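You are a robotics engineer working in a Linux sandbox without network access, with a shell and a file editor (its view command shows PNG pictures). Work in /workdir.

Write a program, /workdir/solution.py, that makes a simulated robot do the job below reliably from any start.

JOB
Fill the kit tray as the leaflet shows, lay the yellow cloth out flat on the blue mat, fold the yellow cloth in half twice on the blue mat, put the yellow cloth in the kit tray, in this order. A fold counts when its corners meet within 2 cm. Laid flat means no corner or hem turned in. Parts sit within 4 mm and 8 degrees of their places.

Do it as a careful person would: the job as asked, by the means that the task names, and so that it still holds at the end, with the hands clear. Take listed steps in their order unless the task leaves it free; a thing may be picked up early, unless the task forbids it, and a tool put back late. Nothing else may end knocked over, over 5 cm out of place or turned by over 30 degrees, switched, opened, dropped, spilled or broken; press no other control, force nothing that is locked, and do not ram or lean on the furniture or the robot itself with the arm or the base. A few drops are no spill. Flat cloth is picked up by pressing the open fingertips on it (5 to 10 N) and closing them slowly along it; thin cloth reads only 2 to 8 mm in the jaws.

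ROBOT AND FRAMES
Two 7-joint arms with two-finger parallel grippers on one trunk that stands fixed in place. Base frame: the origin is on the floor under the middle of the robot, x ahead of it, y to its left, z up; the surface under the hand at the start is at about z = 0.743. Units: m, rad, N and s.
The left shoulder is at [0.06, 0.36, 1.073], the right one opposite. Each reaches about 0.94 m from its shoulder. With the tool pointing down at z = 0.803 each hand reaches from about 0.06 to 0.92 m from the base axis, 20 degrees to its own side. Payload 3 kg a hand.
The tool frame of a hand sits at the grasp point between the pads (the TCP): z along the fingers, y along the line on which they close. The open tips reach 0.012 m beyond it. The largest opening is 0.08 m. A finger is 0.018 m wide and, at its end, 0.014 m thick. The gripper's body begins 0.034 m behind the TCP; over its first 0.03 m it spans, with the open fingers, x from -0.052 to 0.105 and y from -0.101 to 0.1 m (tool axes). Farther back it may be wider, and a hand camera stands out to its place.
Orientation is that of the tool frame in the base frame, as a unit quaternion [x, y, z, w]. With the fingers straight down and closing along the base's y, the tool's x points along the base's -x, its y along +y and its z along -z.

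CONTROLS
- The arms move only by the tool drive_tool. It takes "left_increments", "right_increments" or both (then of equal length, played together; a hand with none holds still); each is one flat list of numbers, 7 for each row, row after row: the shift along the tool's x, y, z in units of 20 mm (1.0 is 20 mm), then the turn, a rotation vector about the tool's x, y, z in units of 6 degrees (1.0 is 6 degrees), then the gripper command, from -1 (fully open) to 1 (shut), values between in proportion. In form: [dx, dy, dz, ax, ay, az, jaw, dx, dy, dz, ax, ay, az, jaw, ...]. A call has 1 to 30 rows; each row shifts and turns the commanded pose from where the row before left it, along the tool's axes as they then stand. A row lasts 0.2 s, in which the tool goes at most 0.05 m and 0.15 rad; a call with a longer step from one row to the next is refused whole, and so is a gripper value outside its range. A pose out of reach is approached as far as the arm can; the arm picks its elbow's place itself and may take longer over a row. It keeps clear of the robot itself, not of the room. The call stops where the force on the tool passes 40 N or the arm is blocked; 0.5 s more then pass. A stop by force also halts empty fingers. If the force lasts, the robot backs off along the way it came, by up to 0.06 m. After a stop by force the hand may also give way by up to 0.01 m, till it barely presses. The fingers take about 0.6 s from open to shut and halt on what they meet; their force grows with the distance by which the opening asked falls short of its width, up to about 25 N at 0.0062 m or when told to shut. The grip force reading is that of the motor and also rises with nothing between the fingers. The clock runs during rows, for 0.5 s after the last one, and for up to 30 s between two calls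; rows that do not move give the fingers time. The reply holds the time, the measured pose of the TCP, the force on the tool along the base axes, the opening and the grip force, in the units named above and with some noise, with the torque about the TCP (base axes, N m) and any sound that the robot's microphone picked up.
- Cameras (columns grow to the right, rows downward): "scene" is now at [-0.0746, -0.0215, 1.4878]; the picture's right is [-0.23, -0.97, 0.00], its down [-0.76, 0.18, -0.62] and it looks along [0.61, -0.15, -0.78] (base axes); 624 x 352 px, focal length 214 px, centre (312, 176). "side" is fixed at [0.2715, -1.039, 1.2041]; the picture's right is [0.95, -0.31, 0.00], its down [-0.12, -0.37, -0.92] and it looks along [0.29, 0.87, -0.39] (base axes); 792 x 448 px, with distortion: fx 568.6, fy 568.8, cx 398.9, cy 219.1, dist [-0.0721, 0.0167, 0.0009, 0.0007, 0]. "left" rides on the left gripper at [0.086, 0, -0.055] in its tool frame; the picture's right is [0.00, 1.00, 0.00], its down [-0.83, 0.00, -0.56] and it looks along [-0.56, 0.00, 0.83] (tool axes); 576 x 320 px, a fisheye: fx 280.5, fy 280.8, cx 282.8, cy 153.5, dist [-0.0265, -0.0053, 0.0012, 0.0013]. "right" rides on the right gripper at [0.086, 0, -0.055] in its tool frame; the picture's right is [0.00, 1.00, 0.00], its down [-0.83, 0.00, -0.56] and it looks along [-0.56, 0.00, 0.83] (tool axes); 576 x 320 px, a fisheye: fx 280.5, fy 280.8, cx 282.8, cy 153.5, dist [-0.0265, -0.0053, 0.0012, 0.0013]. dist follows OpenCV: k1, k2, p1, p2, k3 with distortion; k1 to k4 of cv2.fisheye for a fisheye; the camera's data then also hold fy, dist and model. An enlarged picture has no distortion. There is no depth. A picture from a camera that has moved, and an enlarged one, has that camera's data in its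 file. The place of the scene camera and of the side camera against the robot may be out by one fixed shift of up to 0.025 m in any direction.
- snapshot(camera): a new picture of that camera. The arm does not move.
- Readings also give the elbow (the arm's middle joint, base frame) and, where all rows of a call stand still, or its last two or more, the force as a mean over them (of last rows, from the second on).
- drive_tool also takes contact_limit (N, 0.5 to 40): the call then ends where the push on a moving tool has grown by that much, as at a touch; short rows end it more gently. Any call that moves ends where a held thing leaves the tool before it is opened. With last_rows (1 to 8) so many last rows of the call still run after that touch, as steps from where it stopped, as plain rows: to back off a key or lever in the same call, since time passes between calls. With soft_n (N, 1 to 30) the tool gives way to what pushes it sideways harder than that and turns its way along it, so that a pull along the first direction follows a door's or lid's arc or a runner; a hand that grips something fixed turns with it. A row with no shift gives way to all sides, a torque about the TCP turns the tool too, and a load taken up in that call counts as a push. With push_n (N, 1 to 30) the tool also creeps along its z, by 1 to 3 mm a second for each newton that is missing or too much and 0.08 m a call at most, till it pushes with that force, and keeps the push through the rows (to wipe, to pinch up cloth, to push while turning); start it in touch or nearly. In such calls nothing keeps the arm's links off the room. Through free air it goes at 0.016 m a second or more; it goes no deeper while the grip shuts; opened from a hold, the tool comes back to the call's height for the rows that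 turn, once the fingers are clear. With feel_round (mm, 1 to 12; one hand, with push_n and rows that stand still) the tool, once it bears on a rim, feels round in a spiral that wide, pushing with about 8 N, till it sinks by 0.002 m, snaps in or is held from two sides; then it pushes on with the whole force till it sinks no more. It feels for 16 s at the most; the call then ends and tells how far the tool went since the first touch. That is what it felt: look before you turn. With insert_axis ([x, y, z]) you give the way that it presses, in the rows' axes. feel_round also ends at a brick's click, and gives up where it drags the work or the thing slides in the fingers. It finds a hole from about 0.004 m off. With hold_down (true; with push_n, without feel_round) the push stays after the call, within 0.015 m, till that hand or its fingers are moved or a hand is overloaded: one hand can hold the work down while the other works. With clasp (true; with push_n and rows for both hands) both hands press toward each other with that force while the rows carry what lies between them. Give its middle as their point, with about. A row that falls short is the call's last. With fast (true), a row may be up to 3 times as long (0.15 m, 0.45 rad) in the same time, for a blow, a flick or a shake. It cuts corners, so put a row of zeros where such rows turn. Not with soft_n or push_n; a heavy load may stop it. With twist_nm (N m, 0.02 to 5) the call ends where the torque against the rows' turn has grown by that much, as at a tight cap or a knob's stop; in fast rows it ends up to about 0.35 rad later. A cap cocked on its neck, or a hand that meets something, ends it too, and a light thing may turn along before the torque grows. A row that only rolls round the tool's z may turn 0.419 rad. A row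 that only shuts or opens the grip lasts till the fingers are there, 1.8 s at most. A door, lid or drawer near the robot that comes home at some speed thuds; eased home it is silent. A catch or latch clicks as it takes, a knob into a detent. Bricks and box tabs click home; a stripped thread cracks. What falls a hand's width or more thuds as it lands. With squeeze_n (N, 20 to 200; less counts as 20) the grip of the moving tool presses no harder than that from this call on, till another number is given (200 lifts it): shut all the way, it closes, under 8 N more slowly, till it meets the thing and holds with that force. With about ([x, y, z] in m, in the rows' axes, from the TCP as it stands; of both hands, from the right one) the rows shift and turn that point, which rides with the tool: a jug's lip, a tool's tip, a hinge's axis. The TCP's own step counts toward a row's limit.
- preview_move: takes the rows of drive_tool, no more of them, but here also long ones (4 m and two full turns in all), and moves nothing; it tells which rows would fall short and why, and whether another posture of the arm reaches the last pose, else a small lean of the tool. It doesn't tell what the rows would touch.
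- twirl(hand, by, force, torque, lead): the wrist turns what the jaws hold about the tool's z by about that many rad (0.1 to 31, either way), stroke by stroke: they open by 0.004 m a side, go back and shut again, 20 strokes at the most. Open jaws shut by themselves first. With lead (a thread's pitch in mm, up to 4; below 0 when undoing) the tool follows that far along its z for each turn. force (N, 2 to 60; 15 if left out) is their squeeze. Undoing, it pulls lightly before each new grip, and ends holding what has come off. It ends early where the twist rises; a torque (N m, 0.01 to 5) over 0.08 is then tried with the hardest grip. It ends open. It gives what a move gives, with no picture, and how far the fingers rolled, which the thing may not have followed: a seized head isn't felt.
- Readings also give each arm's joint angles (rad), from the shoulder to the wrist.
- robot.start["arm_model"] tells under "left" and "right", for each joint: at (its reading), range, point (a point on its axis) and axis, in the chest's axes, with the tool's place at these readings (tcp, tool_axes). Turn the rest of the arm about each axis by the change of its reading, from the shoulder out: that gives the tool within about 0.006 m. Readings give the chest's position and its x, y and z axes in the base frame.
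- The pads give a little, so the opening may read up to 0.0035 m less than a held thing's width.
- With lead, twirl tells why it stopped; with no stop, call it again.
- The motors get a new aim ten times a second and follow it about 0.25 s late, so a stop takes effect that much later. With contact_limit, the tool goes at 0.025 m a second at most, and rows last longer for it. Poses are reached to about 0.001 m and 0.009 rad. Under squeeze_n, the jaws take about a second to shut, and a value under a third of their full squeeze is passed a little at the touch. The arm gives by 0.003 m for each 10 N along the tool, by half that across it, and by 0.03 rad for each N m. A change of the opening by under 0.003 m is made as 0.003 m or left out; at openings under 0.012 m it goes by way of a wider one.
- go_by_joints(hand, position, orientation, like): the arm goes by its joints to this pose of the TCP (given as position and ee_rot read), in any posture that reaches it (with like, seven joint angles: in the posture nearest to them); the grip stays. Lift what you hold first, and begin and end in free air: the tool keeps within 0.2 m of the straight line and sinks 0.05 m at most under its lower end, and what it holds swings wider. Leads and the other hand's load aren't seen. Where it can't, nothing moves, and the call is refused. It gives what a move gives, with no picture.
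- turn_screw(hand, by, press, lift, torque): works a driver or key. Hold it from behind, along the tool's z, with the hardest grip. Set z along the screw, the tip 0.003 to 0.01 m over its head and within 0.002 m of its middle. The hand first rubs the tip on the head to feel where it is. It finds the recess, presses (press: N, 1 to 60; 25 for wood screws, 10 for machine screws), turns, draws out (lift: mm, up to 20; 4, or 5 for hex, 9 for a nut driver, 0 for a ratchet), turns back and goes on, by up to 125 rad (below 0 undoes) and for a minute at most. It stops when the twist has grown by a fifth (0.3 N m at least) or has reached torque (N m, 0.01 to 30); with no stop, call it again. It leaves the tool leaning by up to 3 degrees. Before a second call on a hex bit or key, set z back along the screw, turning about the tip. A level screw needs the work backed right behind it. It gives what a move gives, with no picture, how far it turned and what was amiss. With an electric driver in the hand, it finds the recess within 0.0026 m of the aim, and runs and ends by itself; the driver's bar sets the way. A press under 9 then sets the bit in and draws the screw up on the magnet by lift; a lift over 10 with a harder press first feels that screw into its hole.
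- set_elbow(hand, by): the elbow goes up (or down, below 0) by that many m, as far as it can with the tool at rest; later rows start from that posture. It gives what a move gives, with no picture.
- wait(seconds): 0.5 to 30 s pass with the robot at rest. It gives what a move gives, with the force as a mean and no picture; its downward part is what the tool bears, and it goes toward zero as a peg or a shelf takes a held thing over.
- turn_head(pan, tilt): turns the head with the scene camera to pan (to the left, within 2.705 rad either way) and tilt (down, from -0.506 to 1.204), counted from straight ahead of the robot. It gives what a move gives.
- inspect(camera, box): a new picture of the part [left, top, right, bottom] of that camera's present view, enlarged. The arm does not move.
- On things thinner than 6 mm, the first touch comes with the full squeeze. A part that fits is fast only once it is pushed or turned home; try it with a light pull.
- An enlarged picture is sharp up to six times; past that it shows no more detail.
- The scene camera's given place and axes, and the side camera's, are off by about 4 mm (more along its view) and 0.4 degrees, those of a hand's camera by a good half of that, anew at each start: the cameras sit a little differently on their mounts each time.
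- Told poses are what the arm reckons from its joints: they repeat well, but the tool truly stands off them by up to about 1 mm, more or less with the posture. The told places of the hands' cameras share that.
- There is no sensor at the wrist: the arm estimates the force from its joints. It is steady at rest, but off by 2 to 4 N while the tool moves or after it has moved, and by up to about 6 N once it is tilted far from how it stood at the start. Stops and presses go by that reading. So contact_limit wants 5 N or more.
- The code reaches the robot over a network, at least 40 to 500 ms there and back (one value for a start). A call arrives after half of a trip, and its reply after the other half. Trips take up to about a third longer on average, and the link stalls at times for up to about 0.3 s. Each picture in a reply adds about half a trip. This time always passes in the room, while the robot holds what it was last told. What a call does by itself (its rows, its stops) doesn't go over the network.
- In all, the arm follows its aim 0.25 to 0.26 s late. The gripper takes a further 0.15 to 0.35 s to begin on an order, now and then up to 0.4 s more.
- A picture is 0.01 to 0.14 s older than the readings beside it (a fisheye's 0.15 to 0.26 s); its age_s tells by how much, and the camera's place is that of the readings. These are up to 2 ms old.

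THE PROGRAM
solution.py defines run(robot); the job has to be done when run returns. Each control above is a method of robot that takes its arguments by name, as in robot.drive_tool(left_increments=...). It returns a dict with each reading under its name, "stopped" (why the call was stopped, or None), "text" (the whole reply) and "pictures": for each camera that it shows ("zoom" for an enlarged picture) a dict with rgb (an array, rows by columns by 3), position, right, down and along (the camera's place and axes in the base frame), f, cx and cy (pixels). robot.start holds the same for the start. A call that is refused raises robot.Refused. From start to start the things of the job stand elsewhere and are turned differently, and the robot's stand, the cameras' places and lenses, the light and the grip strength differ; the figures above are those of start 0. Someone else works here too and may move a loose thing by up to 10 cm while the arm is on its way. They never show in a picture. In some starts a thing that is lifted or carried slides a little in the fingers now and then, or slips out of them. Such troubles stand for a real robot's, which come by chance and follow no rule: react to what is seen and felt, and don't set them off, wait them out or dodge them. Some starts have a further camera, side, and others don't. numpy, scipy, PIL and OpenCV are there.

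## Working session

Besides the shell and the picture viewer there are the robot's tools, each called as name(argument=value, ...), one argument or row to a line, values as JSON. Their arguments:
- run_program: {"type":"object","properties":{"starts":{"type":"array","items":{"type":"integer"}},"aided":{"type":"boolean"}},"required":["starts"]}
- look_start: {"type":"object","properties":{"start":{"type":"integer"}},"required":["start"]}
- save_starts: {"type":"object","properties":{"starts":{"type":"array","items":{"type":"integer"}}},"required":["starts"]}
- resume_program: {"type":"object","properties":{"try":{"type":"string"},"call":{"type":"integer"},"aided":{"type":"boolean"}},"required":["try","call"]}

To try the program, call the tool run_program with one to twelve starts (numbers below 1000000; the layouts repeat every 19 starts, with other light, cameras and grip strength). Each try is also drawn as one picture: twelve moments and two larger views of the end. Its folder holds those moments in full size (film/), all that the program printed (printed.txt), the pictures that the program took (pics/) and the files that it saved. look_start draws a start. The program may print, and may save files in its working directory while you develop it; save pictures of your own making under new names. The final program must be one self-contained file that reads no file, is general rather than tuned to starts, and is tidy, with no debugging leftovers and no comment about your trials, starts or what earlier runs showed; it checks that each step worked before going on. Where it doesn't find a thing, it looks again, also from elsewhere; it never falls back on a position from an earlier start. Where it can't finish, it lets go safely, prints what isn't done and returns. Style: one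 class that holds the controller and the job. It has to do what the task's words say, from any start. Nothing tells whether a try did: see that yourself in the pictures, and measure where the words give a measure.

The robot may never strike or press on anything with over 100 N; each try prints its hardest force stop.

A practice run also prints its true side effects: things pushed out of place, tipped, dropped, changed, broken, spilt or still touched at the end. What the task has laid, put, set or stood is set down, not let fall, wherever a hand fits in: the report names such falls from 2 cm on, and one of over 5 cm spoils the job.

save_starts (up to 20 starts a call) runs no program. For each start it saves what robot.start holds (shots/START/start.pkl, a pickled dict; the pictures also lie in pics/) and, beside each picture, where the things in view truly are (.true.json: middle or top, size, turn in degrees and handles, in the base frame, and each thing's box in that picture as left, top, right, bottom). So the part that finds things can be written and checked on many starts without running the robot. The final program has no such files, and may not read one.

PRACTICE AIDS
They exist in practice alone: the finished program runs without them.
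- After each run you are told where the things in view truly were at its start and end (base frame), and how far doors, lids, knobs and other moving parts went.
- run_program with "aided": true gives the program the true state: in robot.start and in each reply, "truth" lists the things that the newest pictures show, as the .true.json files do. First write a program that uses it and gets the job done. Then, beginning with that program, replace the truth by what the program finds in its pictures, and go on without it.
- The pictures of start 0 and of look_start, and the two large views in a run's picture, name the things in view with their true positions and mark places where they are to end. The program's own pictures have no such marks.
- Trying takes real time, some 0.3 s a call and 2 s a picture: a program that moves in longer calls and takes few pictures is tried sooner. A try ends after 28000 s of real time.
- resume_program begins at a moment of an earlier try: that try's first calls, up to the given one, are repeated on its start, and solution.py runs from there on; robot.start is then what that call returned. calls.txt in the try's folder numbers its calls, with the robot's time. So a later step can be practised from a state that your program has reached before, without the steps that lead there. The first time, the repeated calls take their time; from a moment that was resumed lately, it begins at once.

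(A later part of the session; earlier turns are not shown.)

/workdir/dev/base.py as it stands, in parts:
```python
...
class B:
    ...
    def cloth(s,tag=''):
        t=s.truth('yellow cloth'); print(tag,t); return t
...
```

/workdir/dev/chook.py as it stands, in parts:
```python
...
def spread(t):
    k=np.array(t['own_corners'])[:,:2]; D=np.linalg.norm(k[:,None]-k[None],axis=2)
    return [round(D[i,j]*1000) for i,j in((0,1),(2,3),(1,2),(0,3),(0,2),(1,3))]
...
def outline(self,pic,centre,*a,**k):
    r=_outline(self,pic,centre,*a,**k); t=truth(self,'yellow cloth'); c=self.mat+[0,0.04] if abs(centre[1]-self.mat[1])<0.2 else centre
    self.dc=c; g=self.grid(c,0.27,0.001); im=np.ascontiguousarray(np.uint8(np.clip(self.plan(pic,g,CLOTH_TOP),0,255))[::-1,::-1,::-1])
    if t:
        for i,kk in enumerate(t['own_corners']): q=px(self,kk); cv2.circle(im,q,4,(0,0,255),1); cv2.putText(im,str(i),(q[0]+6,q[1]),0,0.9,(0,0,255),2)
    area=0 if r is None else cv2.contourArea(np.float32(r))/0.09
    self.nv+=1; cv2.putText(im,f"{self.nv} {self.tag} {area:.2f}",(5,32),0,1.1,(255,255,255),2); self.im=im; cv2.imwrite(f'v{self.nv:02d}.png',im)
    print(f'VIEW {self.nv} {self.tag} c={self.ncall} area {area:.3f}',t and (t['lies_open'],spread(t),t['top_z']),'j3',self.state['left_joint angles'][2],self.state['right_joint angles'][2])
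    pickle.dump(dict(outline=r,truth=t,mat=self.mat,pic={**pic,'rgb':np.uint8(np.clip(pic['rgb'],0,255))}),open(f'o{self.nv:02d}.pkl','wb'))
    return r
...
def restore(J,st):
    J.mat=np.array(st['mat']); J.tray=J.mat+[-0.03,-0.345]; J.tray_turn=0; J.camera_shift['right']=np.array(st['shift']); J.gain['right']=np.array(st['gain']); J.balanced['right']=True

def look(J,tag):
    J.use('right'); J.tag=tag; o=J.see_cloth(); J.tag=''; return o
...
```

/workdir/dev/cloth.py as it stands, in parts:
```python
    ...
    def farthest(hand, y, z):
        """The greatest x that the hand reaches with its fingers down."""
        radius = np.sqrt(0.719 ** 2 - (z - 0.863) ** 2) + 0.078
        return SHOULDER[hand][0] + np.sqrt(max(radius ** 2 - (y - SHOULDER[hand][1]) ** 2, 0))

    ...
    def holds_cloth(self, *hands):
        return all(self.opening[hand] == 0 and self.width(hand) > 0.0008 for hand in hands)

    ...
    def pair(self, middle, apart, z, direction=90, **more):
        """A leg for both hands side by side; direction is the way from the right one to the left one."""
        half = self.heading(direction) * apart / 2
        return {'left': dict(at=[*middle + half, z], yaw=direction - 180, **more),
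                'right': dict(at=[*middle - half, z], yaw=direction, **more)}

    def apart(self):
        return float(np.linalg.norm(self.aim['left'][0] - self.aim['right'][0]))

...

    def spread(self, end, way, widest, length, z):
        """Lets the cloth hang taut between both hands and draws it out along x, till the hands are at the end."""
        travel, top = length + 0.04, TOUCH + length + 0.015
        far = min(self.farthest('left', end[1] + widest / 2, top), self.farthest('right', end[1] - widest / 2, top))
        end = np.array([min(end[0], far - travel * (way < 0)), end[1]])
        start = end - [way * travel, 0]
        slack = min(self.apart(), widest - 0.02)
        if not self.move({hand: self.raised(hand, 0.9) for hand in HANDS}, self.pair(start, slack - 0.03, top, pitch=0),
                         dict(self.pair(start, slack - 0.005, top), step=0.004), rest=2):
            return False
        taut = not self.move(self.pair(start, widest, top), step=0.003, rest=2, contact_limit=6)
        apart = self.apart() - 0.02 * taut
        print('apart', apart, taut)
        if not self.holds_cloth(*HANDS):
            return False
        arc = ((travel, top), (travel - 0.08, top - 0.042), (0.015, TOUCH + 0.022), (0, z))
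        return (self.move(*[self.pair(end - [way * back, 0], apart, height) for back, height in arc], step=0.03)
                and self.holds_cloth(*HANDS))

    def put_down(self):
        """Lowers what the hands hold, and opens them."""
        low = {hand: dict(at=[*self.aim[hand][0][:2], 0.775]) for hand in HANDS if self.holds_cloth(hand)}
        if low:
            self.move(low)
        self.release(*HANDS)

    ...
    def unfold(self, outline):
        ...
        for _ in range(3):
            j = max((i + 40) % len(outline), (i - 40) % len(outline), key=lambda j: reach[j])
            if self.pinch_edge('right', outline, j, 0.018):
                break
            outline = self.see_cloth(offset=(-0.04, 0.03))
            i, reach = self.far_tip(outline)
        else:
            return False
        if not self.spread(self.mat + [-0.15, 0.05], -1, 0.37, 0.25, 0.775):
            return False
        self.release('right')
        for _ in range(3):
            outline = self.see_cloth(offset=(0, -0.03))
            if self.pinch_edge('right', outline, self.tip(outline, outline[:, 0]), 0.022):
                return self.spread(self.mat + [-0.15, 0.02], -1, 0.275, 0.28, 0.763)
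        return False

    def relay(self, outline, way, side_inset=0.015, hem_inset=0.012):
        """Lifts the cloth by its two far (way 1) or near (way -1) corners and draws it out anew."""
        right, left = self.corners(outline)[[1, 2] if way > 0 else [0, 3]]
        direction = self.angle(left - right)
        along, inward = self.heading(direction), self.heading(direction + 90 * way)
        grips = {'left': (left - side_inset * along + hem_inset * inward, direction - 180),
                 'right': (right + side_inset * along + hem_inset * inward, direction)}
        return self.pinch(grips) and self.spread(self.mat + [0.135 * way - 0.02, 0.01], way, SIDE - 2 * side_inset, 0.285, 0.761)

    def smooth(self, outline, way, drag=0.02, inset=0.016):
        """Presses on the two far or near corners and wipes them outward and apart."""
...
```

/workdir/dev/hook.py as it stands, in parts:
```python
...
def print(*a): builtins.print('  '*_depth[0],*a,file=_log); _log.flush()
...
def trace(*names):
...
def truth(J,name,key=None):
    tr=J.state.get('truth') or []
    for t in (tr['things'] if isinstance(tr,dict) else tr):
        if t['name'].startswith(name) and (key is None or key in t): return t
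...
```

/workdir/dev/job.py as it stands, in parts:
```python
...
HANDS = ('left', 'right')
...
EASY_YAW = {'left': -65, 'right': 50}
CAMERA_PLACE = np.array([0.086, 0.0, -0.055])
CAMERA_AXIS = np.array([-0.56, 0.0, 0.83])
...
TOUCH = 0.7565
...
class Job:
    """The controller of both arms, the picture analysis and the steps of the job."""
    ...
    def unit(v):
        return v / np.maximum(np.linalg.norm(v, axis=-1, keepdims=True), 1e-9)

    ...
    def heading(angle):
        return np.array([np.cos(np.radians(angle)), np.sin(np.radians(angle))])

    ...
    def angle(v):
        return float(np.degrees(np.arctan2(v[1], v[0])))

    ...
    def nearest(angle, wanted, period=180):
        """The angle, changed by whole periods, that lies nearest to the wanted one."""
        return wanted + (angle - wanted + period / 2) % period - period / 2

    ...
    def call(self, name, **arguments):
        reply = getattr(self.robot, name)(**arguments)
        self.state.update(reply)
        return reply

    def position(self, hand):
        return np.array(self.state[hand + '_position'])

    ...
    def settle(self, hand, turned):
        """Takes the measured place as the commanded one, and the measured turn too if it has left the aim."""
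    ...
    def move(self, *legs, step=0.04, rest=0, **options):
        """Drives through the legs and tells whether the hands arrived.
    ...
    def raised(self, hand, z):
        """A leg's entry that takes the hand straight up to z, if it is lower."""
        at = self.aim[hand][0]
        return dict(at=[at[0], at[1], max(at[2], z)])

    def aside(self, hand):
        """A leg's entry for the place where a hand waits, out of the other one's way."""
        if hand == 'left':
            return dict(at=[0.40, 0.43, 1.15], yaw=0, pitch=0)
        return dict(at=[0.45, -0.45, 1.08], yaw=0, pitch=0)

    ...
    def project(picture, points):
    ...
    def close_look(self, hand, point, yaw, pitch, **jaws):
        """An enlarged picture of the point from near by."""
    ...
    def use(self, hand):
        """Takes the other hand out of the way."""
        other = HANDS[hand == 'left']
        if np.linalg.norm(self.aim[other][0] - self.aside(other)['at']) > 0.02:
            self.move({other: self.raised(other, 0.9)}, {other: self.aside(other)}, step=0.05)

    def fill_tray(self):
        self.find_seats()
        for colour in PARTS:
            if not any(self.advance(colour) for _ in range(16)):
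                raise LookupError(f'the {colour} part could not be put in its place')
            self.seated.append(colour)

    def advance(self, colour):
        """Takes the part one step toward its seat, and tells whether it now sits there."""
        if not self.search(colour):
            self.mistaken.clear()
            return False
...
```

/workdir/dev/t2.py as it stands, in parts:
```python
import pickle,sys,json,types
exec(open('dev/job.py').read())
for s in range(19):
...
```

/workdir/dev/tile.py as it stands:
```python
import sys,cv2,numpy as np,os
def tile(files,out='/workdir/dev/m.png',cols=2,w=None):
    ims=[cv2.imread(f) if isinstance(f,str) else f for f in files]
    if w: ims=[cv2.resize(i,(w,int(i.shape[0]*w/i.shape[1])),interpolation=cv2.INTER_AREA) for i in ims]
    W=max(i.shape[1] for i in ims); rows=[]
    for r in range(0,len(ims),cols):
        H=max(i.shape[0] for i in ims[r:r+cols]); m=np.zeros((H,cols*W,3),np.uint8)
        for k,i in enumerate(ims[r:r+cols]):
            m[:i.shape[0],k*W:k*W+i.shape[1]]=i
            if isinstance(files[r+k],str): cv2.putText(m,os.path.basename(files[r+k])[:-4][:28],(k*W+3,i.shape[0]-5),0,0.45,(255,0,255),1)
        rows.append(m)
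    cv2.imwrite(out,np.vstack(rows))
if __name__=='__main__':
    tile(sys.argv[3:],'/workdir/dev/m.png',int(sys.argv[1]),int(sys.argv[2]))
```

```bash
cd /workdir; grep -h -E "^(taut|hang)" runs/00[2-9]_start*/log.txt runs/00[2-9]_start*/printed.txt 2>/dev/null | cut -c1-200 | head -14; python3 dev/tile.py 3 540 runs/026_start1/v06.png runs/026_start6/v09.png runs/026_start9/v06.png; grep VIEW runs/026_start{1,6,9}/log.txt | grep T2 | cut -c1-150
```

```text
hang1 14.9 [[0.595, -0.147, 0.921], [0.6, -0.178, 0.809], [0.664, -0.173, 0.879], [0.591, -0.128, 1.102]]
hang2 45.5 [[0.588, -0.014, 0.757], [0.518, -0.141, 0.747], [0.702, -0.048, 0.744], [0.585, 0.198, 0.745]]
taut 107.2 [[0.588, -0.014, 0.757], [0.518, -0.141, 0.747], [0.702, -0.048, 0.744], [0.585, 0.198, 0.745]]
hang1 14.6 [[0.607, -0.027, 1.0], [0.582, -0.111, 0.909], [0.541, -0.154, 0.946], [0.519, -0.068, 1.065]]
hang2 46.1 [[0.542, -0.066, 0.866], [0.476, 0.017, 0.996], [0.533, -0.093, 1.23], [0.486, 0.016, 1.014]]
taut 90.2 [[0.599, -0.16, 1.066], [0.573, -0.081, 1.015], [0.612, 0.081, 1.09], [0.604, -0.007, 0.891]]
hang1 15.2 [[0.51, 0.004, 1.031], [0.504, -0.042, 0.881], [0.541, -0.059, 0.855], [0.508, -0.07, 1.004]]
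hang2 47.0 [[0.53, -0.043, 0.896], [0.479, -0.025, 0.992], [0.475, -0.035, 1.236], [0.456, 0.095, 1.015]]
taut 92.5 [[0.519, -0.141, 1.052], [0.555, 0.034, 0.898], [0.555, 0.144, 1.096], [0.615, 0.01, 0.957]]
hang1 18.2 [[0.636, -0.079, 0.98], [0.599, 0.0, 0.808], [0.588, -0.063, 0.841], [0.628, 0.015, 1.085]]
hang2 58.8 [[0.592, 0.019, 0.972], [0.522, -0.017, 1.171], [0.574, -0.042, 1.235], [0.549, -0.023, 1.015]]
taut 104.2 [[0.695, -0.136, 1.095], [0.617, 0.022, 0.926], [0.652, 0.139, 1.096], [0.659, -0.005, 0.965]]
hang1 18.5 [[0.624, 0.073, 1.042], [0.555, 0.057, 0.928], [0.539, -0.049, 0.942], [0.532, -0.068, 1.06]]
hang2 52.1 [[0.499, 0.051, 0.867], [0.497, 0.031, 0.994], [0.535, 0.012, 1.246], [0.551, 0.032, 0.991]]
runs/026_start1/log.txt: VIEW 6 T2 c=72 area 0.892 (0.93, [268, 267, 265, 258, 401, 346], 0.76) j3 -0.211 0.733
runs/026_start6/log.txt: VIEW 9 T2 c=100 area 0.851 (0.88, [263, 240, 271, 278, 408, 332], 0.759) j3 0.003 0.909
runs/026_start9/log.txt: VIEW 6 T2 c=72 area 0.848 (0.89, [272, 279, 268, 261, 407, 355], 0.761) j3 0.182 0.794
```

View /workdir/dev/m.png

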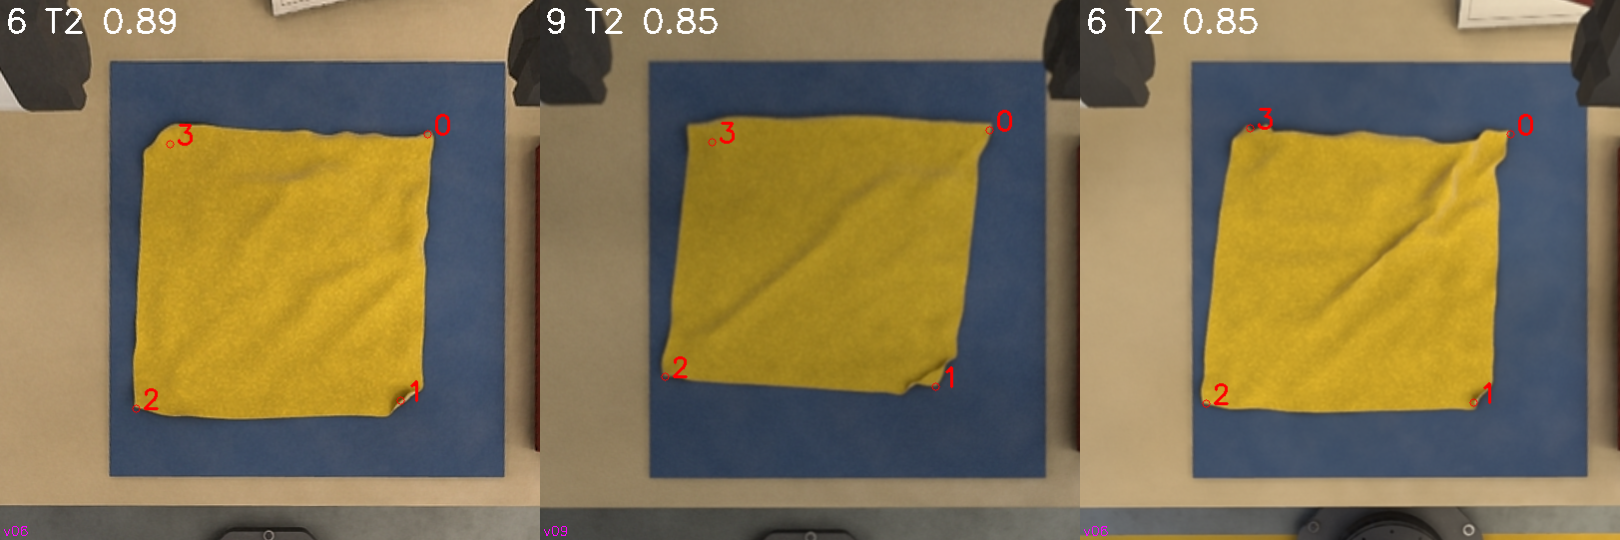

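```bash
cd /workdir; cat >> dev/chook.py <<'E'
def state(run):
    import ast
    return ast.literal_eval([l for l in open(f'/workdir/runs/{run}/log.txt') if 'STATE' in l][0].split('STATE')[1].strip())
Job.ns=0
def closeup(J,p,tag,yaw=0,pitch=-10):
    pic=J.close_look('right',[*p,0.745],yaw,pitch,jaws=0.08); im=np.ascontiguousarray(np.uint8(np.clip(pic['rgb'],0,255))[...,::-1]); t=truth(J,'yellow cloth')
    if t:
        for i,k in enumerate(t['own_corners']): q=tuple(int(v) for v in J.project(pic,k)); cv2.circle(im,q,5,(0,0,255),1)
    h,w=im.shape[:2]; s=min(h,w)//3; im=cv2.resize(im[h//2-s:h//2+s,w//2-s:w//2+s],(300,300)); cv2.putText(im,tag,(5,25),0,0.8,(255,255,255),2); J.ns+=1; cv2.imwrite(f's{J.ns:02d}.png',im)
E
cat > dev/mkr.sh <<'E'
cd /workdir/dev; cat job.py cloth.py hook.py chook.py $1.py > /workdir/solution.py; echo "ST=$(grep -h STATE /workdir/runs/$2/log.txt | sed 's/.*STATE//')" >> /workdir/solution.py; python3 -m py_compile /workdir/solution.py
E
cat >> dev/cloth.py <<'E'

    def press(self, leg, push):
        """Sets closed fingertips down at the places of the leg and presses them on."""
        def above(rise, **more):
            return {hand: dict(wish, at=[*wish['at'][:2], TOUCH + rise], pitch=0, jaws=0.0) for hand, wish in leg.items()} | more

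        return self.move(above(0.025), above(0.01, step=0.01), above(0.001, step=0.004), step=0.05)

    def iron(self, outline, k, start=0.045, length=0.07, push=4):
        corners = self.corners(outline)
        out = self.unit(corners[k] - corners[k - 2])
        hand, other = ('right', 'left') if k < 2 else ('left', 'right')
        direction = self.nearest(self.angle(out), 90)
        middle = corners[k] - (start + 0.07) * out
        leg = self.pair(middle, 0.14, TOUCH, direction)
        self.move({hand: self.raised(hand, 0.83) for hand in HANDS}, self.pair(middle, 0.3, 0.9, direction, pitch=0), step=0.05)
        self.press(leg, 0)
        self.move({other: {}, 'rows': 6}, push_n=10, hold_down=True)
        at = self.aim[hand][0]
        self.move({hand: {}, 'rows': 6}, {hand: dict(at=at + [*length * out, 0])}, step=0.006, push_n=push)
        self.move({hand: self.raised(hand, 0.83) for hand in HANDS})
E
cat > dev/d3.py <<'E'
trace('smooth','iron')
def dev(J):
    restore(J,ST); o=look(J,'0'); c=J.corners(o)
    for k in (0,2): closeup(J,c[k],f'a{k}')
    J.iron(o,0); o=look(J,'i0'); J.iron(o,2); o=look(J,'i2'); c=J.corners(o)
    for k in (0,2): closeup(J,c[k],f'b{k}')
    J.smooth(o,-1); o=look(J,'sn'); J.smooth(o,1); o=look(J,'sf')
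E
sh dev/mkr.sh d3 026_start1
```

```text
(no output)
```

resume_program(
  try="026_start1",
  call=72,
  aided=true,
)

```text
start 1: the program ran to its end; ended at 335 s after 38 calls; force stops 0; side effects: none; picture: runs/027_start1/film.png
truly, at the start (base frame, m): green service fuse middle [0.555, 0.367, 0.765], turned 113.0 degrees; red service fuse middle [0.491, 0.33, 0.765], turned 99.0 degrees; blue service fuse middle [0.611, 0.164, 0.765], turned -81.0 degrees; yellow service fuse middle [0.492, 0.249, 0.765], turned -9.0 degrees; purple tape roll middle [0.579, 0.275, 0.749], turned 74.0 degrees; yellow cloth middle [0.803, 0.257, 0.758], its own corners [[0.84, 0.346, 0.741], [0.787, 0.277, 0.741], [0.7, 0.188, 0.741], [0.892, 0.2, 0.742]], 26% lying open; blue mat top [0.66, -0.07, 0.743], turned -90.0 degrees; kit tray top [0.59, -0.415, 0.744], turned -90.0 degrees; kit tray middle [0.63, -0.415, 0.76], turned -90.0 degrees
truly, at the end (base frame, m): green service fuse middle [0.674, 0.461, 0.751], turned 92.0 degrees; red service fuse middle [0.61, 0.567, 0.765], turned 13.0 degrees; blue service fuse middle [0.543, 0.569, 0.765], turned -152.0 degrees; yellow service fuse middle [0.483, 0.566, 0.765], turned -75.0 degrees; purple tape roll middle [0.73, 0.567, 0.749], turned -12.0 degrees; yellow cloth middle [0.67, -0.039, 0.745], its own corners [[0.803, -0.189, 0.746], [0.516, -0.177, 0.753], [0.539, 0.104, 0.753], [0.796, 0.079, 0.744]], 94% lying open; blue mat top [0.66, -0.07, 0.743], turned -90.0 degrees; kit tray top [0.59, -0.415, 0.744], turned -90.0 degrees
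```

```bash
cd /workdir; d=runs/027_start1; grep -v peak $d/log.txt | cut -c1-190; python3 dev/tile.py 5 320 $d/v*.png $d/s0*.png
```

```text
 VIEW 1 0 c=2 area 0.893 (0.93, [268, 267, 265, 258, 401, 346], 0.76) j3 -0.211 0.735
 SHORT {right:{at:[0.7955, 0.0751, 0.8497],yaw:0,pitch:-10,jaws:0.08}} [0.4021, 0.4298, 1.1501] [0.7375, 0.0161, 0.8514]
 iron arr(555, 2) 0 t=240 c=6
   ~ 9 {'push_n': 10, 'hold_down': True}  l[0.6719, -0.0526, 0.7567] F[0.1, 0.6, 9.9] w0.0
   ~ 10 {'push_n': 4}  r[0.5258, -0.1996, 0.7566] F[2.0, 0.7, 3.9] w0.0
 VIEW 2 i0 c=14 area 0.868 (0.92, [274, 267, 272, 268, 388, 377], 0.759) j3 -0.035 0.86
 iron arr(557, 2) 2 t=264 c=14
   ~ 17 {'push_n': 10, 'hold_down': True}  r[0.6585, -0.0539, 0.7563] F[-0.2, -0.9, 10.4] w0.0
   ~ 18 {'push_n': 4}  l[0.8081, 0.0878, 0.7572] F[-1.3, -1.9, 5.1] w0.0
 VIEW 3 i2 c=22 area 0.839 (0.89, [283, 247, 281, 253, 376, 376], 0.759) j3 2.464 0.78
 SHORT {right:{at:[0.8027, 0.0877, 0.8497],yaw:0,pitch:-10,jaws:0.08}} [0.399, 0.4289, 1.1509] [0.7339, 0.0228, 0.8505]
 smooth arr(553, 2) -1 t=296 c=26
   ~ 28 {'push_n': 6}  l[0.5446, 0.0969, 0.7566] F[0.8, -4.8, 7.8] w0.0 r[0.5191, -0.1804, 0.7567] F[0.0, 5.1, 6.9] w0.0
 VIEW 4 sn c=32 area 0.879 (0.93, [285, 262, 289, 255, 391, 379], 0.753) j3 2.45 0.656
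 smooth arr(564, 2) 1 t=315 c=32
   ~ 34 {'push_n': 6}  l[0.8025, 0.0865, 0.7571] F[0.6, -6.1, 6.5] w0.0 r[0.7855, -0.19, 0.7566] F[-0.1, 3.4, 6.5] w0.0
 VIEW 5 sf c=38 area 0.893 (0.94, [287, 258, 282, 268, 394, 379], 0.753) j3 0.609 0.634
 end t 334.0 calls 38 real 130
```

View /workdir/dev/m.png

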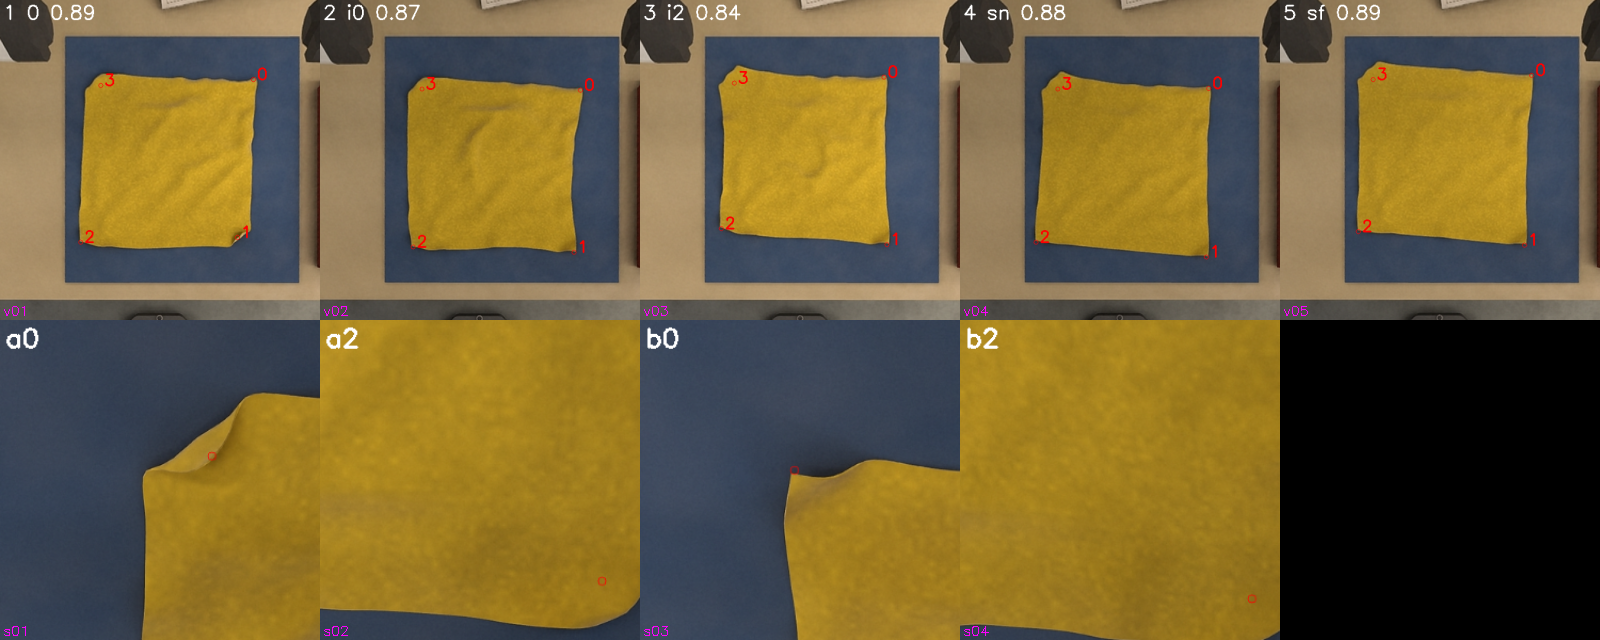

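```bash
cd /workdir; cat >> dev/chook.py <<'E'
def own(J):
    J.call('snapshot',camera='scene'); t=truth(J,'yellow cloth'); return np.array(t['own_corners'])
E
cat > dev/d3.py <<'E'
trace('smooth','iron')
def dev(J):
    restore(J,ST); o=look(J,'0'); c=J.corners(o); k=2; out=J.unit(c[k]-c[k-2]); J.use('left'); h='left'; yaw=J.nearest(J.angle(out),-65)
    for n in range(3):
        p=c[k]-0.010*out; print('own',own(J)[3],c[k])
        J.move({h:dict(at=[*p,0.83],yaw=yaw,pitch=0,jaws=0)},step=0.05); J.press({h:dict(at=p)},0)
        J.move({h:{},'rows':6},{h:dict(at=[*p-0.03*out,TOUCH+0.001])},step=0.004,push_n=7); print('own',own(J)[3])
        J.move({h:J.raised(h,0.83)}); print('own',own(J)[3])
        o=look(J,f'in{n}'); c=J.corners(o); J.use('left')
    o=look(J,'x'); J.iron(o,2,0.04,0.06); o=look(J,'i2')
E
sh dev/mkr.sh d3 026_start1
```

```text
(no output)
```

resume_program(
  try="026_start1",
  call=72,
  aided=true,
)

```text
start 1: the program ran to its end; ended at 340 s after 46 calls; force stops 0; side effects: none; picture: runs/028_start1/film.png
truly, at the start (base frame, m): green service fuse middle [0.555, 0.367, 0.765], turned 113.0 degrees; red service fuse middle [0.491, 0.33, 0.765], turned 99.0 degrees; blue service fuse middle [0.611, 0.164, 0.765], turned -81.0 degrees; yellow service fuse middle [0.492, 0.249, 0.765], turned -9.0 degrees; purple tape roll middle [0.579, 0.275, 0.749], turned 74.0 degrees; yellow cloth middle [0.803, 0.257, 0.758], its own corners [[0.84, 0.346, 0.741], [0.787, 0.277, 0.741], [0.7, 0.188, 0.741], [0.892, 0.2, 0.742]], 26% lying open; blue mat top [0.66, -0.07, 0.743], turned -90.0 degrees; kit tray top [0.59, -0.415, 0.744], turned -90.0 degrees; kit tray middle [0.63, -0.415, 0.76], turned -90.0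 degrees
truly, at the end (base frame, m): green service fuse middle [0.674, 0.461, 0.751], turned 92.0 degrees; red service fuse middle [0.61, 0.567, 0.765], turned 13.0 degrees; blue service fuse middle [0.543, 0.569, 0.765], turned -152.0 degrees; yellow service fuse middle [0.483, 0.566, 0.765], turned -75.0 degrees; purple tape roll middle [0.73, 0.567, 0.749], turned -12.0 degrees; yellow cloth middle [0.665, -0.038, 0.745], its own corners [[0.805, -0.176, 0.749], [0.536, -0.158, 0.76], [0.541, 0.106, 0.758], [0.794, 0.067, 0.744]], 90% lying open; blue mat top [0.66, -0.07, 0.743], turned -90.0 degrees; kit tray top [0.59, -0.415, 0.744], turned -90.0 degrees
```

```bash
cd /workdir; d=runs/028_start1; grep -v peak $d/log.txt | cut -c1-150; python3 dev/tile.py 5 320 $d/v0[12346].png
```

```text
 VIEW 1 0 c=2 area 0.892 (0.93, [268, 267, 265, 258, 401, 346], 0.76) j3 -0.211 0.735
 own [0.786 0.066 0.744] [0.79826242 0.07463764]
 ~ 7 {'push_n': 7}  l[0.7718, 0.0466, 0.757] F[2.7, 1.6, 7.6] w0.0
 own [0.767 0.041 0.743]
 own [0.779 0.055 0.744]
 VIEW 2 in0 c=13 area 0.882 (0.92, [268, 262, 265, 248, 401, 333], 0.76) j3 -0.194 0.794
 own [0.779 0.055 0.744] [0.79183563 0.06506443]
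 ~ 18 {'push_n': 7}  l[0.7659, 0.0366, 0.757] F[2.2, 2.7, 6.4] w0.0
 own [0.764 0.033 0.743]
 own [0.772 0.042 0.744]
 VIEW 3 in1 c=24 area 0.865 (0.91, [268, 258, 265, 235, 401, 319], 0.762) j3 -0.159 0.812
 own [0.772 0.042 0.744] [0.76625197 0.07339847]
 ~ 29 {'push_n': 7}  l[0.7402, 0.0451, 0.7569] F[2.3, 2.7, 6.9] w0.0
 own [0.753 0.022 0.743]
 own [0.76  0.027 0.744]
 VIEW 4 in2 c=35 area 0.837 (0.88, [268, 250, 265, 222, 401, 300], 0.766) j3 -0.127 0.817
 VIEW 5 x c=38 area 0.838 (0.88, [268, 250, 265, 222, 401, 300], 0.766) j3 -0.127 0.857
 iron arr(536, 2) 2 0.04 0.06 t=315 c=38
   ~ 41 {'push_n': 10, 'hold_down': True}  r[0.6405, -0.0752, 0.7561] F[-0.5, -0.3, 10.5] w0.0
   ~ 42 {'push_n': 4}  l[0.7726, 0.07, 0.7565] F[-0.4, -2.0, 3.1] w0.0
 VIEW 6 i2 c=46 area 0.859 (0.9, [270, 256, 264, 243, 386, 342], 0.76) j3 0.246 0.784
 end t 339.8 calls 46 real 147
```

View /workdir/dev/m.png

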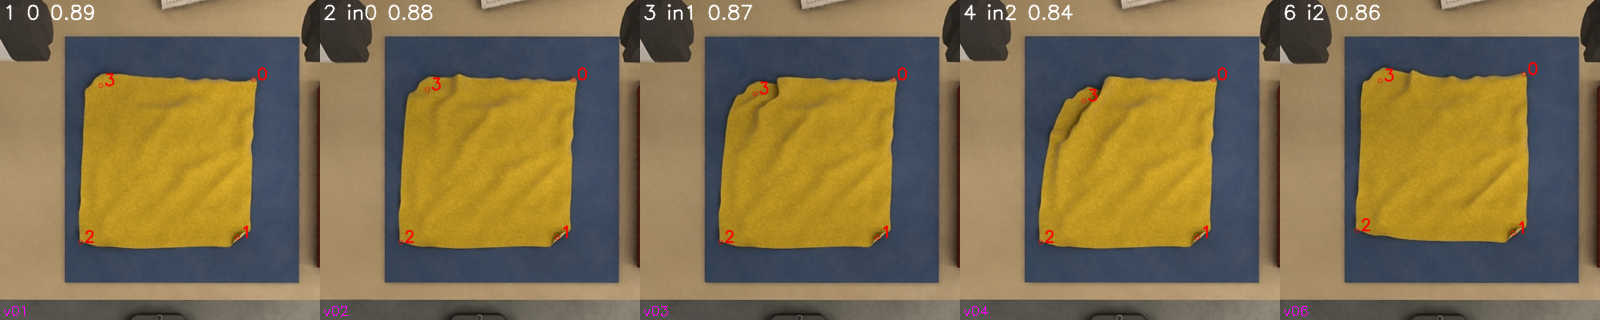

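```bash
cd /workdir; python3 - <<'E'
s=open('dev/job.py').read()
s=s.replace("at=[0.40, 0.43, 1.15]","at=[0.48, 0.44, 1.12]")
s=s.replace('''{other: self.aside(other)}, step=0.05)
''','''{other: self.aside(other)}, step=0.05)
            if abs(self.state[other + '_joint angles'][2]) > 1.2:
                self.unwind(other)

    def unwind(self, hand):
        """Brings a waiting arm back to its usual posture."""
        try:
            self.call('go_by_joints', hand=hand, position=list(self.aim[hand][0]),
                      orientation=list(self.aim[hand][3].as_quat()), like=self.robot.start[hand + '_joint angles'])
        except self.robot.Refused:
            return
        self.settle(hand, True)
''')
s=s.replace("like=self.robot.start[hand + '_joint angles']","like=EASY_JOINTS")
s=s.replace("CAMERA_PLACE =","EASY_JOINTS = [0.0, -0.15, 0.0, 2.35, 0.0, 0.9, 0.0]\nCAMERA_PLACE =",1)
open('dev/job.py','w').write(s)
s=open('dev/cloth.py').read()
s=s.replace('''        far = min(self.farthest('left', end[1] + widest / 2, top), self.farthest('right', end[1] - widest / 2, top))
        end = np.array([min(end[0], far - travel * (way < 0)), end[1]])
        start = end - [way * travel, 0]
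        slack = min(self.apart(), widest - 0.02)
''','''        slack = np.clip(self.apart(), 0.21, widest - 0.03)
        half, height = (slack - 0.03) / 2, top if way < 0 else z
        far = min(self.farthest('left', end[1] + half, height), self.farthest('right', end[1] - half, height))
        end = np.array([min(end[0], far - travel * (way < 0)), end[1]])
        start = end - [way * travel, 0]
''').replace("0.02 * taut","0.01 * taut").replace("+ 0.078","+ 0.07")
s=s.replace("def relay(self, outline, way, side","def relay(self, outline, side, way, side").replace('''(way 1) or near (way -1) corners and draws it out anew."""
        right, left = self.corners(outline)[[1, 2] if way > 0''','''(way 1) or near (way -1) corners and draws it out anew."""
        right, left = self.corners(outline)[[1, 2] if side > 0''').replace("along, inward = self.heading(direction), self.heading(direction + 90 * way)","along, inward = self.heading(direction), self.heading(direction + 90 * side)")
s=s.replace("start=0.045, length=0.07, push=4","start=0.04, length=0.06, push=3").replace("(start + 0.07) * out","(start + 0.065) * out").replace("self.pair(middle, 0.14, TOUCH","self.pair(middle, 0.13, TOUCH")
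open('dev/cloth.py','w').write(s)
E
cat > dev/d3.py <<'E'
trace('smooth','iron','relay','unwind')
def dev(J):
    restore(J,ST); o=look(J,'0'); J.iron(o,0); o=look(J,'i0')
    J.relay(o,-1,1); J.put_down(); o=look(J,'flip')
    for k in (1,3): J.iron(o,k); o=look(J,f'i{k}')
    J.smooth(o,-1); o=look(J,'sn'); J.smooth(o,1); o=look(J,'sf')
E
sh dev/mkr.sh d3 026_start1
```

```text
(no output)
```

resume_program(
  try="026_start1",
  call=72,
  aided=true,
)

```text
start 1: the program ran to its end; ended at 380 s after 51 calls; force stops 0; side effects: none; picture: runs/029_start1/film.png
truly, at the start (base frame, m): green service fuse middle [0.555, 0.367, 0.765], turned 113.0 degrees; red service fuse middle [0.491, 0.33, 0.765], turned 99.0 degrees; blue service fuse middle [0.611, 0.164, 0.765], turned -81.0 degrees; yellow service fuse middle [0.492, 0.249, 0.765], turned -9.0 degrees; purple tape roll middle [0.579, 0.275, 0.749], turned 74.0 degrees; yellow cloth middle [0.803, 0.257, 0.758], its own corners [[0.84, 0.346, 0.741], [0.787, 0.277, 0.741], [0.7, 0.188, 0.741], [0.892, 0.2, 0.742]], 26% lying open; blue mat top [0.66, -0.07, 0.743], turned -90.0 degrees; kit tray top [0.59, -0.415, 0.744], turned -90.0 degrees; kit tray middle [0.63, -0.415, 0.76], turned -90.0 degrees
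truly, at the end (base frame, m): green service fuse middle [0.674, 0.461, 0.751], turned 92.0 degrees; red service fuse middle [0.61, 0.567, 0.765], turned 13.0 degrees; blue service fuse middle [0.543, 0.569, 0.765], turned -152.0 degrees; yellow service fuse middle [0.483, 0.566, 0.765], turned -75.0 degrees; purple tape roll middle [0.73, 0.567, 0.749], turned -12.0 degrees; yellow cloth middle [0.654, -0.049, 0.746], its own corners [[0.492, -0.164, 0.747], [0.768, -0.215, 0.748], [0.812, 0.064, 0.748], [0.546, 0.091, 0.751]], 87% lying open; blue mat top [0.66, -0.07, 0.743], turned -90.0 degrees; kit tray top [0.59, -0.415, 0.744], turned -90.0 degrees
```

```bash
cd /workdir; d=runs/029_start1; grep -v peak $d/log.txt | cut -c1-150; python3 dev/tile.py 6 270 $d/v0[2-7].png
```

```text
 VIEW 1 0 c=3 area 0.894 (0.93, [268, 267, 265, 258, 401, 346], 0.76) j3 -0.246 0.735
 iron arr(556, 2) 0 t=234 c=3
   ~ 6 {'push_n': 10, 'hold_down': True}  l[0.6629, -0.0647, 0.7566] F[1.0, 1.7, 9.3] w0.0
   ~ 7 {'push_n': 3}  r[0.5282, -0.1976, 0.7565] F[0.8, 2.3, 3.4] w0.0
 VIEW 2 i0 c=11 area 0.878 (0.92, [276, 271, 273, 267, 394, 374], 0.759) j3 0.033 0.775
 relay arr(559, 2) -1 1 t=259 c=11
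   ~ 13 {'push_n': 7}  l[0.5319, 0.0698, 0.7568] F[0.3, -0.7, 7.0] w0.0032 r[0.5253, -0.1733, 0.7567] F[0.0, 0.6, 7.1] w0.0018
   pinch -> True [0.0021, 0.0018]
   ~ 16 {'contact_limit': 6} stopped in row 5 (left hand): the force on the tool changed by as much as w l[0.4483, 0.061, 1.0572] F[1.7, -2.9, -0.5] w
   apart 0.24060193534767443 True
  relay -> True
 VIEW 3 flip c=23 area 0.755 (0.8, [219, 218, 271, 259, 369, 316], 0.77) j3 -0.045 0.525
 iron arr(529, 2) 1 t=297 c=23
   ~ 26 {'push_n': 10, 'hold_down': True}  l[0.6873, -0.0711, 0.7563] F[-1.7, 1.1, 9.7] w0.0
   ~ 27 {'push_n': 3}  r[0.801, -0.222, 0.7573] F[-0.9, 2.3, 4.4] w0.0
 VIEW 4 i1 c=31 area 0.781 (0.83, [253, 267, 263, 262, 385, 353], 0.769) j3 -0.073 0.724
 iron arr(543, 2) 3 t=321 c=31
   ~ 34 {'push_n': 10, 'hold_down': True}  r[0.6937, -0.0564, 0.7562] F[-1.0, -2.4, 10.3] w0.0
   ~ 35 {'push_n': 3}  l[0.5841, 0.0972, 0.7572] F[5.6, -5.9, 4.0] w0.0
 VIEW 5 i3 c=39 area 0.766 (0.81, [280, 252, 282, 240, 377, 366], 0.763) j3 -0.061 0.724
 smooth arr(547, 2) -1 t=344 c=39
   ~ 41 {'push_n': 6}  l[0.5774, 0.1007, 0.7572] F[0.2, -4.4, 5.5] w0.0 r[0.5196, -0.1739, 0.7566] F[0.3, 2.4, 4.3] w0.0
 VIEW 6 sn c=45 area 0.824 (0.87, [283, 266, 280, 261, 392, 379], 0.761) j3 -0.033 0.763
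 smooth arr(560, 2) 1 t=363 c=45
   ~ 47 {'push_n': 6}  l[0.7955, 0.0486, 0.7568] F[0.7, -1.8, 4.7] w0.0 r[0.7663, -0.1968, 0.7566] F[-1.2, 0.1, 3.5] w0.0
 VIEW 7 sf c=51 area 0.822 (0.87, [281, 267, 282, 261, 393, 378], 0.76) j3 -0.096 0.689
 end t 379.5 calls 51 real 164
```

View /workdir/dev/m.png

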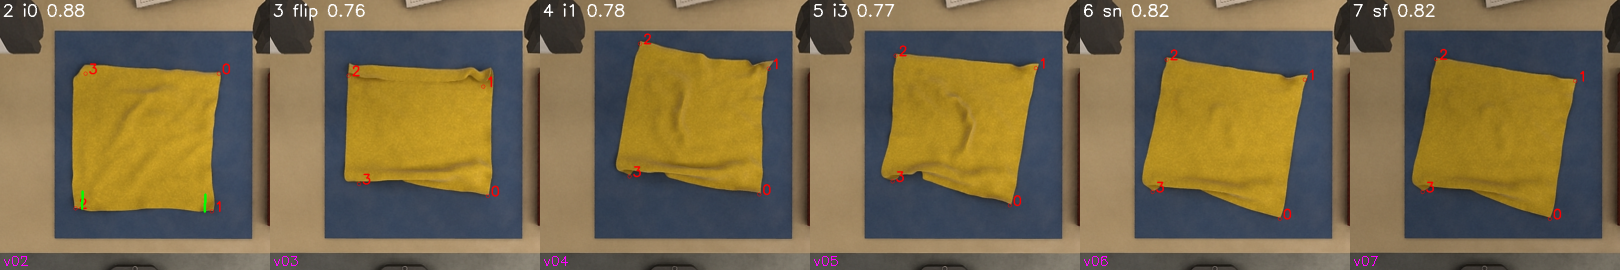

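```bash
cd /workdir; python3 - <<'E'
s=open('dev/cloth.py').read()
a=s.index("    def spread("); b=s.index("    def put_down(")
s=s[:a]+'''    def hang(self, middle, widest, z):
        """Lets the cloth hang between both hands and draws them apart till it is taut."""
        slack = np.clip(self.apart(), 0.21, widest - 0.03)
        if not self.move({hand: self.raised(hand, 0.9) for hand in HANDS}, self.pair(middle, slack - 0.03, z, pitch=0),
                         dict(self.pair(middle, slack - 0.005, z), step=0.004), rest=2):
            return None
        taut = not self.move(self.pair(middle, widest, z), step=0.003, rest=2, contact_limit=6)
        print('apart', self.apart(), taut)
        return self.apart() - 0.012 * taut if self.holds_cloth(*HANDS) else None

    def spread(self, end, way, widest, z):
        """Swings the hanging cloth out and lays it down along x, so that the hands arrive at the end."""
        top = TOUCH + 0.30
        swing = [(0.04, top), (0.16, top), (0.28, top), (0.19, top - 0.06), (0.11, top - 0.18), (0.04, top - 0.265)]
        far = min(self.farthest('left', end[1] + 0.09, top), self.farthest('right', end[1] - 0.09, top))
        end = np.array([min(end[0], far - (0.28 if way < 0 else -0.04)), end[1]])
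        apart = self.hang(end - [way * swing[0][0], 0], widest, top)
        if apart is None:
            return False
        legs = [dict(self.pair(end - [way * back, 0], apart, height), rows=1) for back, height in swing]
        self.move(legs[0], rest=4); self.debug('hang')
        self.move(*legs[1:], dict(self.pair(end, apart, z + 0.01), rows=2), dict(self.pair(end, apart, z), rows=2), fast=True)
        return self.holds_cloth(*HANDS)

'''+s[b:]
s=s.replace("SIDE - 2 * side_inset, 0.285, 0.761","SIDE - 2 * side_inset, 0.761").replace("0.37, 0.25, 0.775","0.37, 0.775").replace("0.275, 0.28, 0.763","0.275, 0.763")
open('dev/cloth.py','w').write(s)
E
cat >> dev/chook.py <<'E'
Job.debug=lambda J,tag:None
def sidecam(J,tag,p,half=0.2,cam='scene'):
    sc=dict(J.call('snapshot',camera=cam)['pictures'][cam]); H,W=sc['rgb'].shape[:2]
    p=np.array(p,float); u=J.project(sc,p); r=half/np.linalg.norm(p-sc['position'])*sc['f']
    box=[int(np.clip(v,0,m)) for v,m in zip([u[0]-r,u[1]-r,u[0]+r,u[1]+r],[W,H,W,H])]
    im=np.ascontiguousarray(J.call('inspect',camera=cam,box=box)['pictures']['zoom']['rgb'][...,::-1]); t=truth(J,'yellow cloth')
    h,w=im.shape[:2]; s=min(h,w)//2; im=cv2.resize(im[h//2-s:h//2+s,w//2-s:w//2+s],(400,400))
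    cv2.putText(im,tag,(10,24),0,0.8,(0,0,255),2); J.ns+=1; cv2.imwrite(f's{J.ns:02d}.png',im); print(tag,J.position('left'),J.position('right'),t and t['own_corners'])
E
cat > dev/d3.py <<'E'
trace('smooth','iron','relay','unwind')
def dbg(J,tag):
    p=(J.position('left')+J.position('right'))/2-[0,0,0.15]; sidecam(J,tag,p)
    try: sidecam(J,tag,p,cam='side')
    except Exception as e: print('no side')
Job.debug=dbg
def dev(J):
    restore(J,ST); o=look(J,'0')
    J.relay(o,-1,1); J.put_down(); o=look(J,'flip')
    J.relay(o,-1,1); J.put_down(); o=look(J,'flip')
E
sh dev/mkr.sh d3 026_start1
```

```text
(no output)
```

resume_program(
  try="026_start1",
  call=72,
  aided=true,
)

```text
start 1: the program ran to its end; ended at 285 s after 21 calls; force stops 0; side effects: none; picture: runs/030_start1/film.png
truly, at the start (base frame, m): green service fuse middle [0.555, 0.367, 0.765], turned 113.0 degrees; red service fuse middle [0.491, 0.33, 0.765], turned 99.0 degrees; blue service fuse middle [0.611, 0.164, 0.765], turned -81.0 degrees; yellow service fuse middle [0.492, 0.249, 0.765], turned -9.0 degrees; purple tape roll middle [0.579, 0.275, 0.749], turned 74.0 degrees; yellow cloth middle [0.803, 0.257, 0.758], its own corners [[0.84, 0.346, 0.741], [0.787, 0.277, 0.741], [0.7, 0.188, 0.741], [0.892, 0.2, 0.742]], 26% lying open; blue mat top [0.66, -0.07, 0.743], turned -90.0 degrees; kit tray top [0.59, -0.415, 0.744], turned -90.0 degrees; kit tray middle [0.63, -0.415, 0.76], turned -90.0 degrees
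truly, at the end (base frame, m): green service fuse middle [0.674, 0.461, 0.751], turned 92.0 degrees; red service fuse middle [0.61, 0.567, 0.765], turned 13.0 degrees; blue service fuse middle [0.543, 0.569, 0.765], turned -152.0 degrees; yellow service fuse middle [0.483, 0.566, 0.765], turned -75.0 degrees; purple tape roll middle [0.73, 0.567, 0.749], turned -12.0 degrees; yellow cloth middle [0.645, -0.036, 0.746], its own corners [[0.794, -0.178, 0.75], [0.527, -0.162, 0.753], [0.509, 0.105, 0.744], [0.756, 0.079, 0.744]], 90% lying open; blue mat top [0.66, -0.07, 0.743], turned -90.0 degrees; kit tray top [0.59, -0.415, 0.744], turned -90.0 degrees
```

```bash
cd /workdir; d=runs/030_start1; grep -v -E "peak|~" $d/log.txt | cut -c1-190; python3 dev/tile.py 4 380 $d/v0[2-7].png $d/s0*.png
```

```text
 VIEW 1 0 c=3 area 0.894 (0.93, [268, 267, 265, 258, 401, 346], 0.76) j3 -0.246 0.735
 relay arr(556, 2) -1 1 t=234 c=3
   pinch -> False [0.0021, 0.0]
  relay -> False
 VIEW 2 flip c=12 area 0.859 (0.91, [271, 249, 266, 259, 400, 335], 0.756) j3 -0.286 0.702
 relay arr(545, 2) -1 1 t=258 c=12
   pinch -> False [0.0021, 0.0]
  relay -> False
 VIEW 3 flip c=21 area 0.852 (0.9, [267, 248, 268, 260, 402, 332], 0.757) j3 -0.305 0.668
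 end t 284.0 calls 21 real 56[ WARN:0@0.024] global loadsave.cpp:275 findDecoder imread_('runs/030_start1/s0*.png'): can't open/read file: check file path/integrity
Traceback (most recent call last):
  File "/workdir/dev/tile.py", line 14, in <module>
    tile(sys.argv[3:],'/workdir/dev/m.png',int(sys.argv[1]),int(sys.argv[2]))
    ~~~~^^^^^^^^^^^^^^^^^^^^^^^^^^^^^^^^^^^^^^^^^^^^^^^^^^^^^^^^^^^^^^^^^^^^^
  File "/workdir/dev/tile.py", line 4, in tile
    if w: ims=[cv2.resize(i,(w,int(i.shape[0]*w/i.shape[1])),interpolation=cv2.INTER_AREA) for i in ims]
                                   ^^^^^^^
AttributeError: 'NoneType' object has no attribute 'shape'
```

View /workdir/dev/m.png

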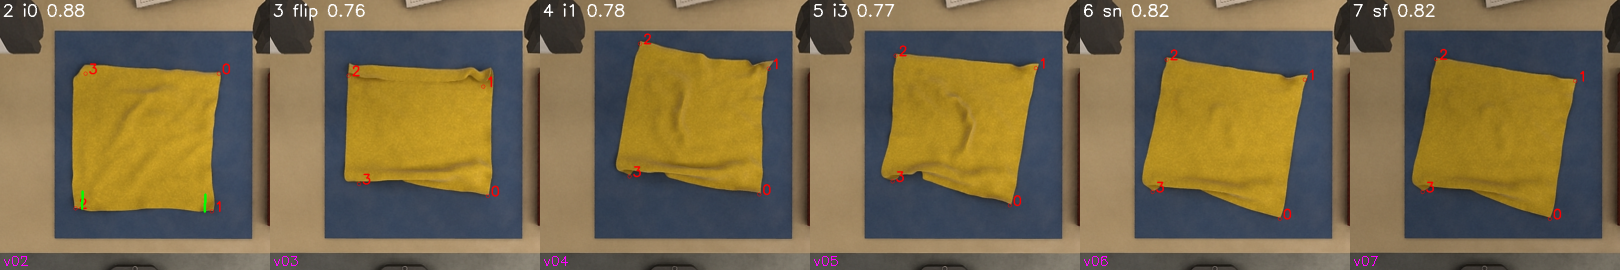

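```bash
cd /workdir; sed -i 's/side_inset=0.015, hem_inset=0.012/side_inset=0.02, hem_inset=0.028/' dev/cloth.py; sed -i 's/top = TOUCH + 0.30/top = TOUCH + 0.29/; s/top - 0.265/top - 0.255/' dev/cloth.py; sh dev/mkr.sh d3 026_start1
```

```text
(no output)
```

resume_program(
  try="026_start1",
  call=72,
  aided=true,
)

```text
start 1: the program ran to its end; ended at 298 s after 29 calls; force stops 0; side effects: none; picture: runs/031_start1/film.png
truly, at the start (base frame, m): green service fuse middle [0.555, 0.367, 0.765], turned 113.0 degrees; red service fuse middle [0.491, 0.33, 0.765], turned 99.0 degrees; blue service fuse middle [0.611, 0.164, 0.765], turned -81.0 degrees; yellow service fuse middle [0.492, 0.249, 0.765], turned -9.0 degrees; purple tape roll middle [0.579, 0.275, 0.749], turned 74.0 degrees; yellow cloth middle [0.803, 0.257, 0.758], its own corners [[0.84, 0.346, 0.741], [0.787, 0.277, 0.741], [0.7, 0.188, 0.741], [0.892, 0.2, 0.742]], 26% lying open; blue mat top [0.66, -0.07, 0.743], turned -90.0 degrees; kit tray top [0.59, -0.415, 0.744], turned -90.0 degrees; kit tray middle [0.63, -0.415, 0.76], turned -90.0 degrees
truly, at the end (base frame, m): green service fuse middle [0.674, 0.461, 0.751], turned 92.0 degrees; red service fuse middle [0.61, 0.567, 0.765], turned 13.0 degrees; blue service fuse middle [0.543, 0.569, 0.765], turned -152.0 degrees; yellow service fuse middle [0.483, 0.566, 0.765], turned -75.0 degrees; purple tape roll middle [0.73, 0.567, 0.749], turned -12.0 degrees; yellow cloth middle [0.686, -0.067, 0.746], its own corners [[0.572, -0.226, 0.751], [0.753, -0.183, 0.762], [0.738, 0.092, 0.751], [0.572, 0.038, 0.761]], 77% lying open; blue mat top [0.66, -0.07, 0.743], turned -90.0 degrees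; kit tray top [0.59, -0.415, 0.744], turned -90.0 degrees
```

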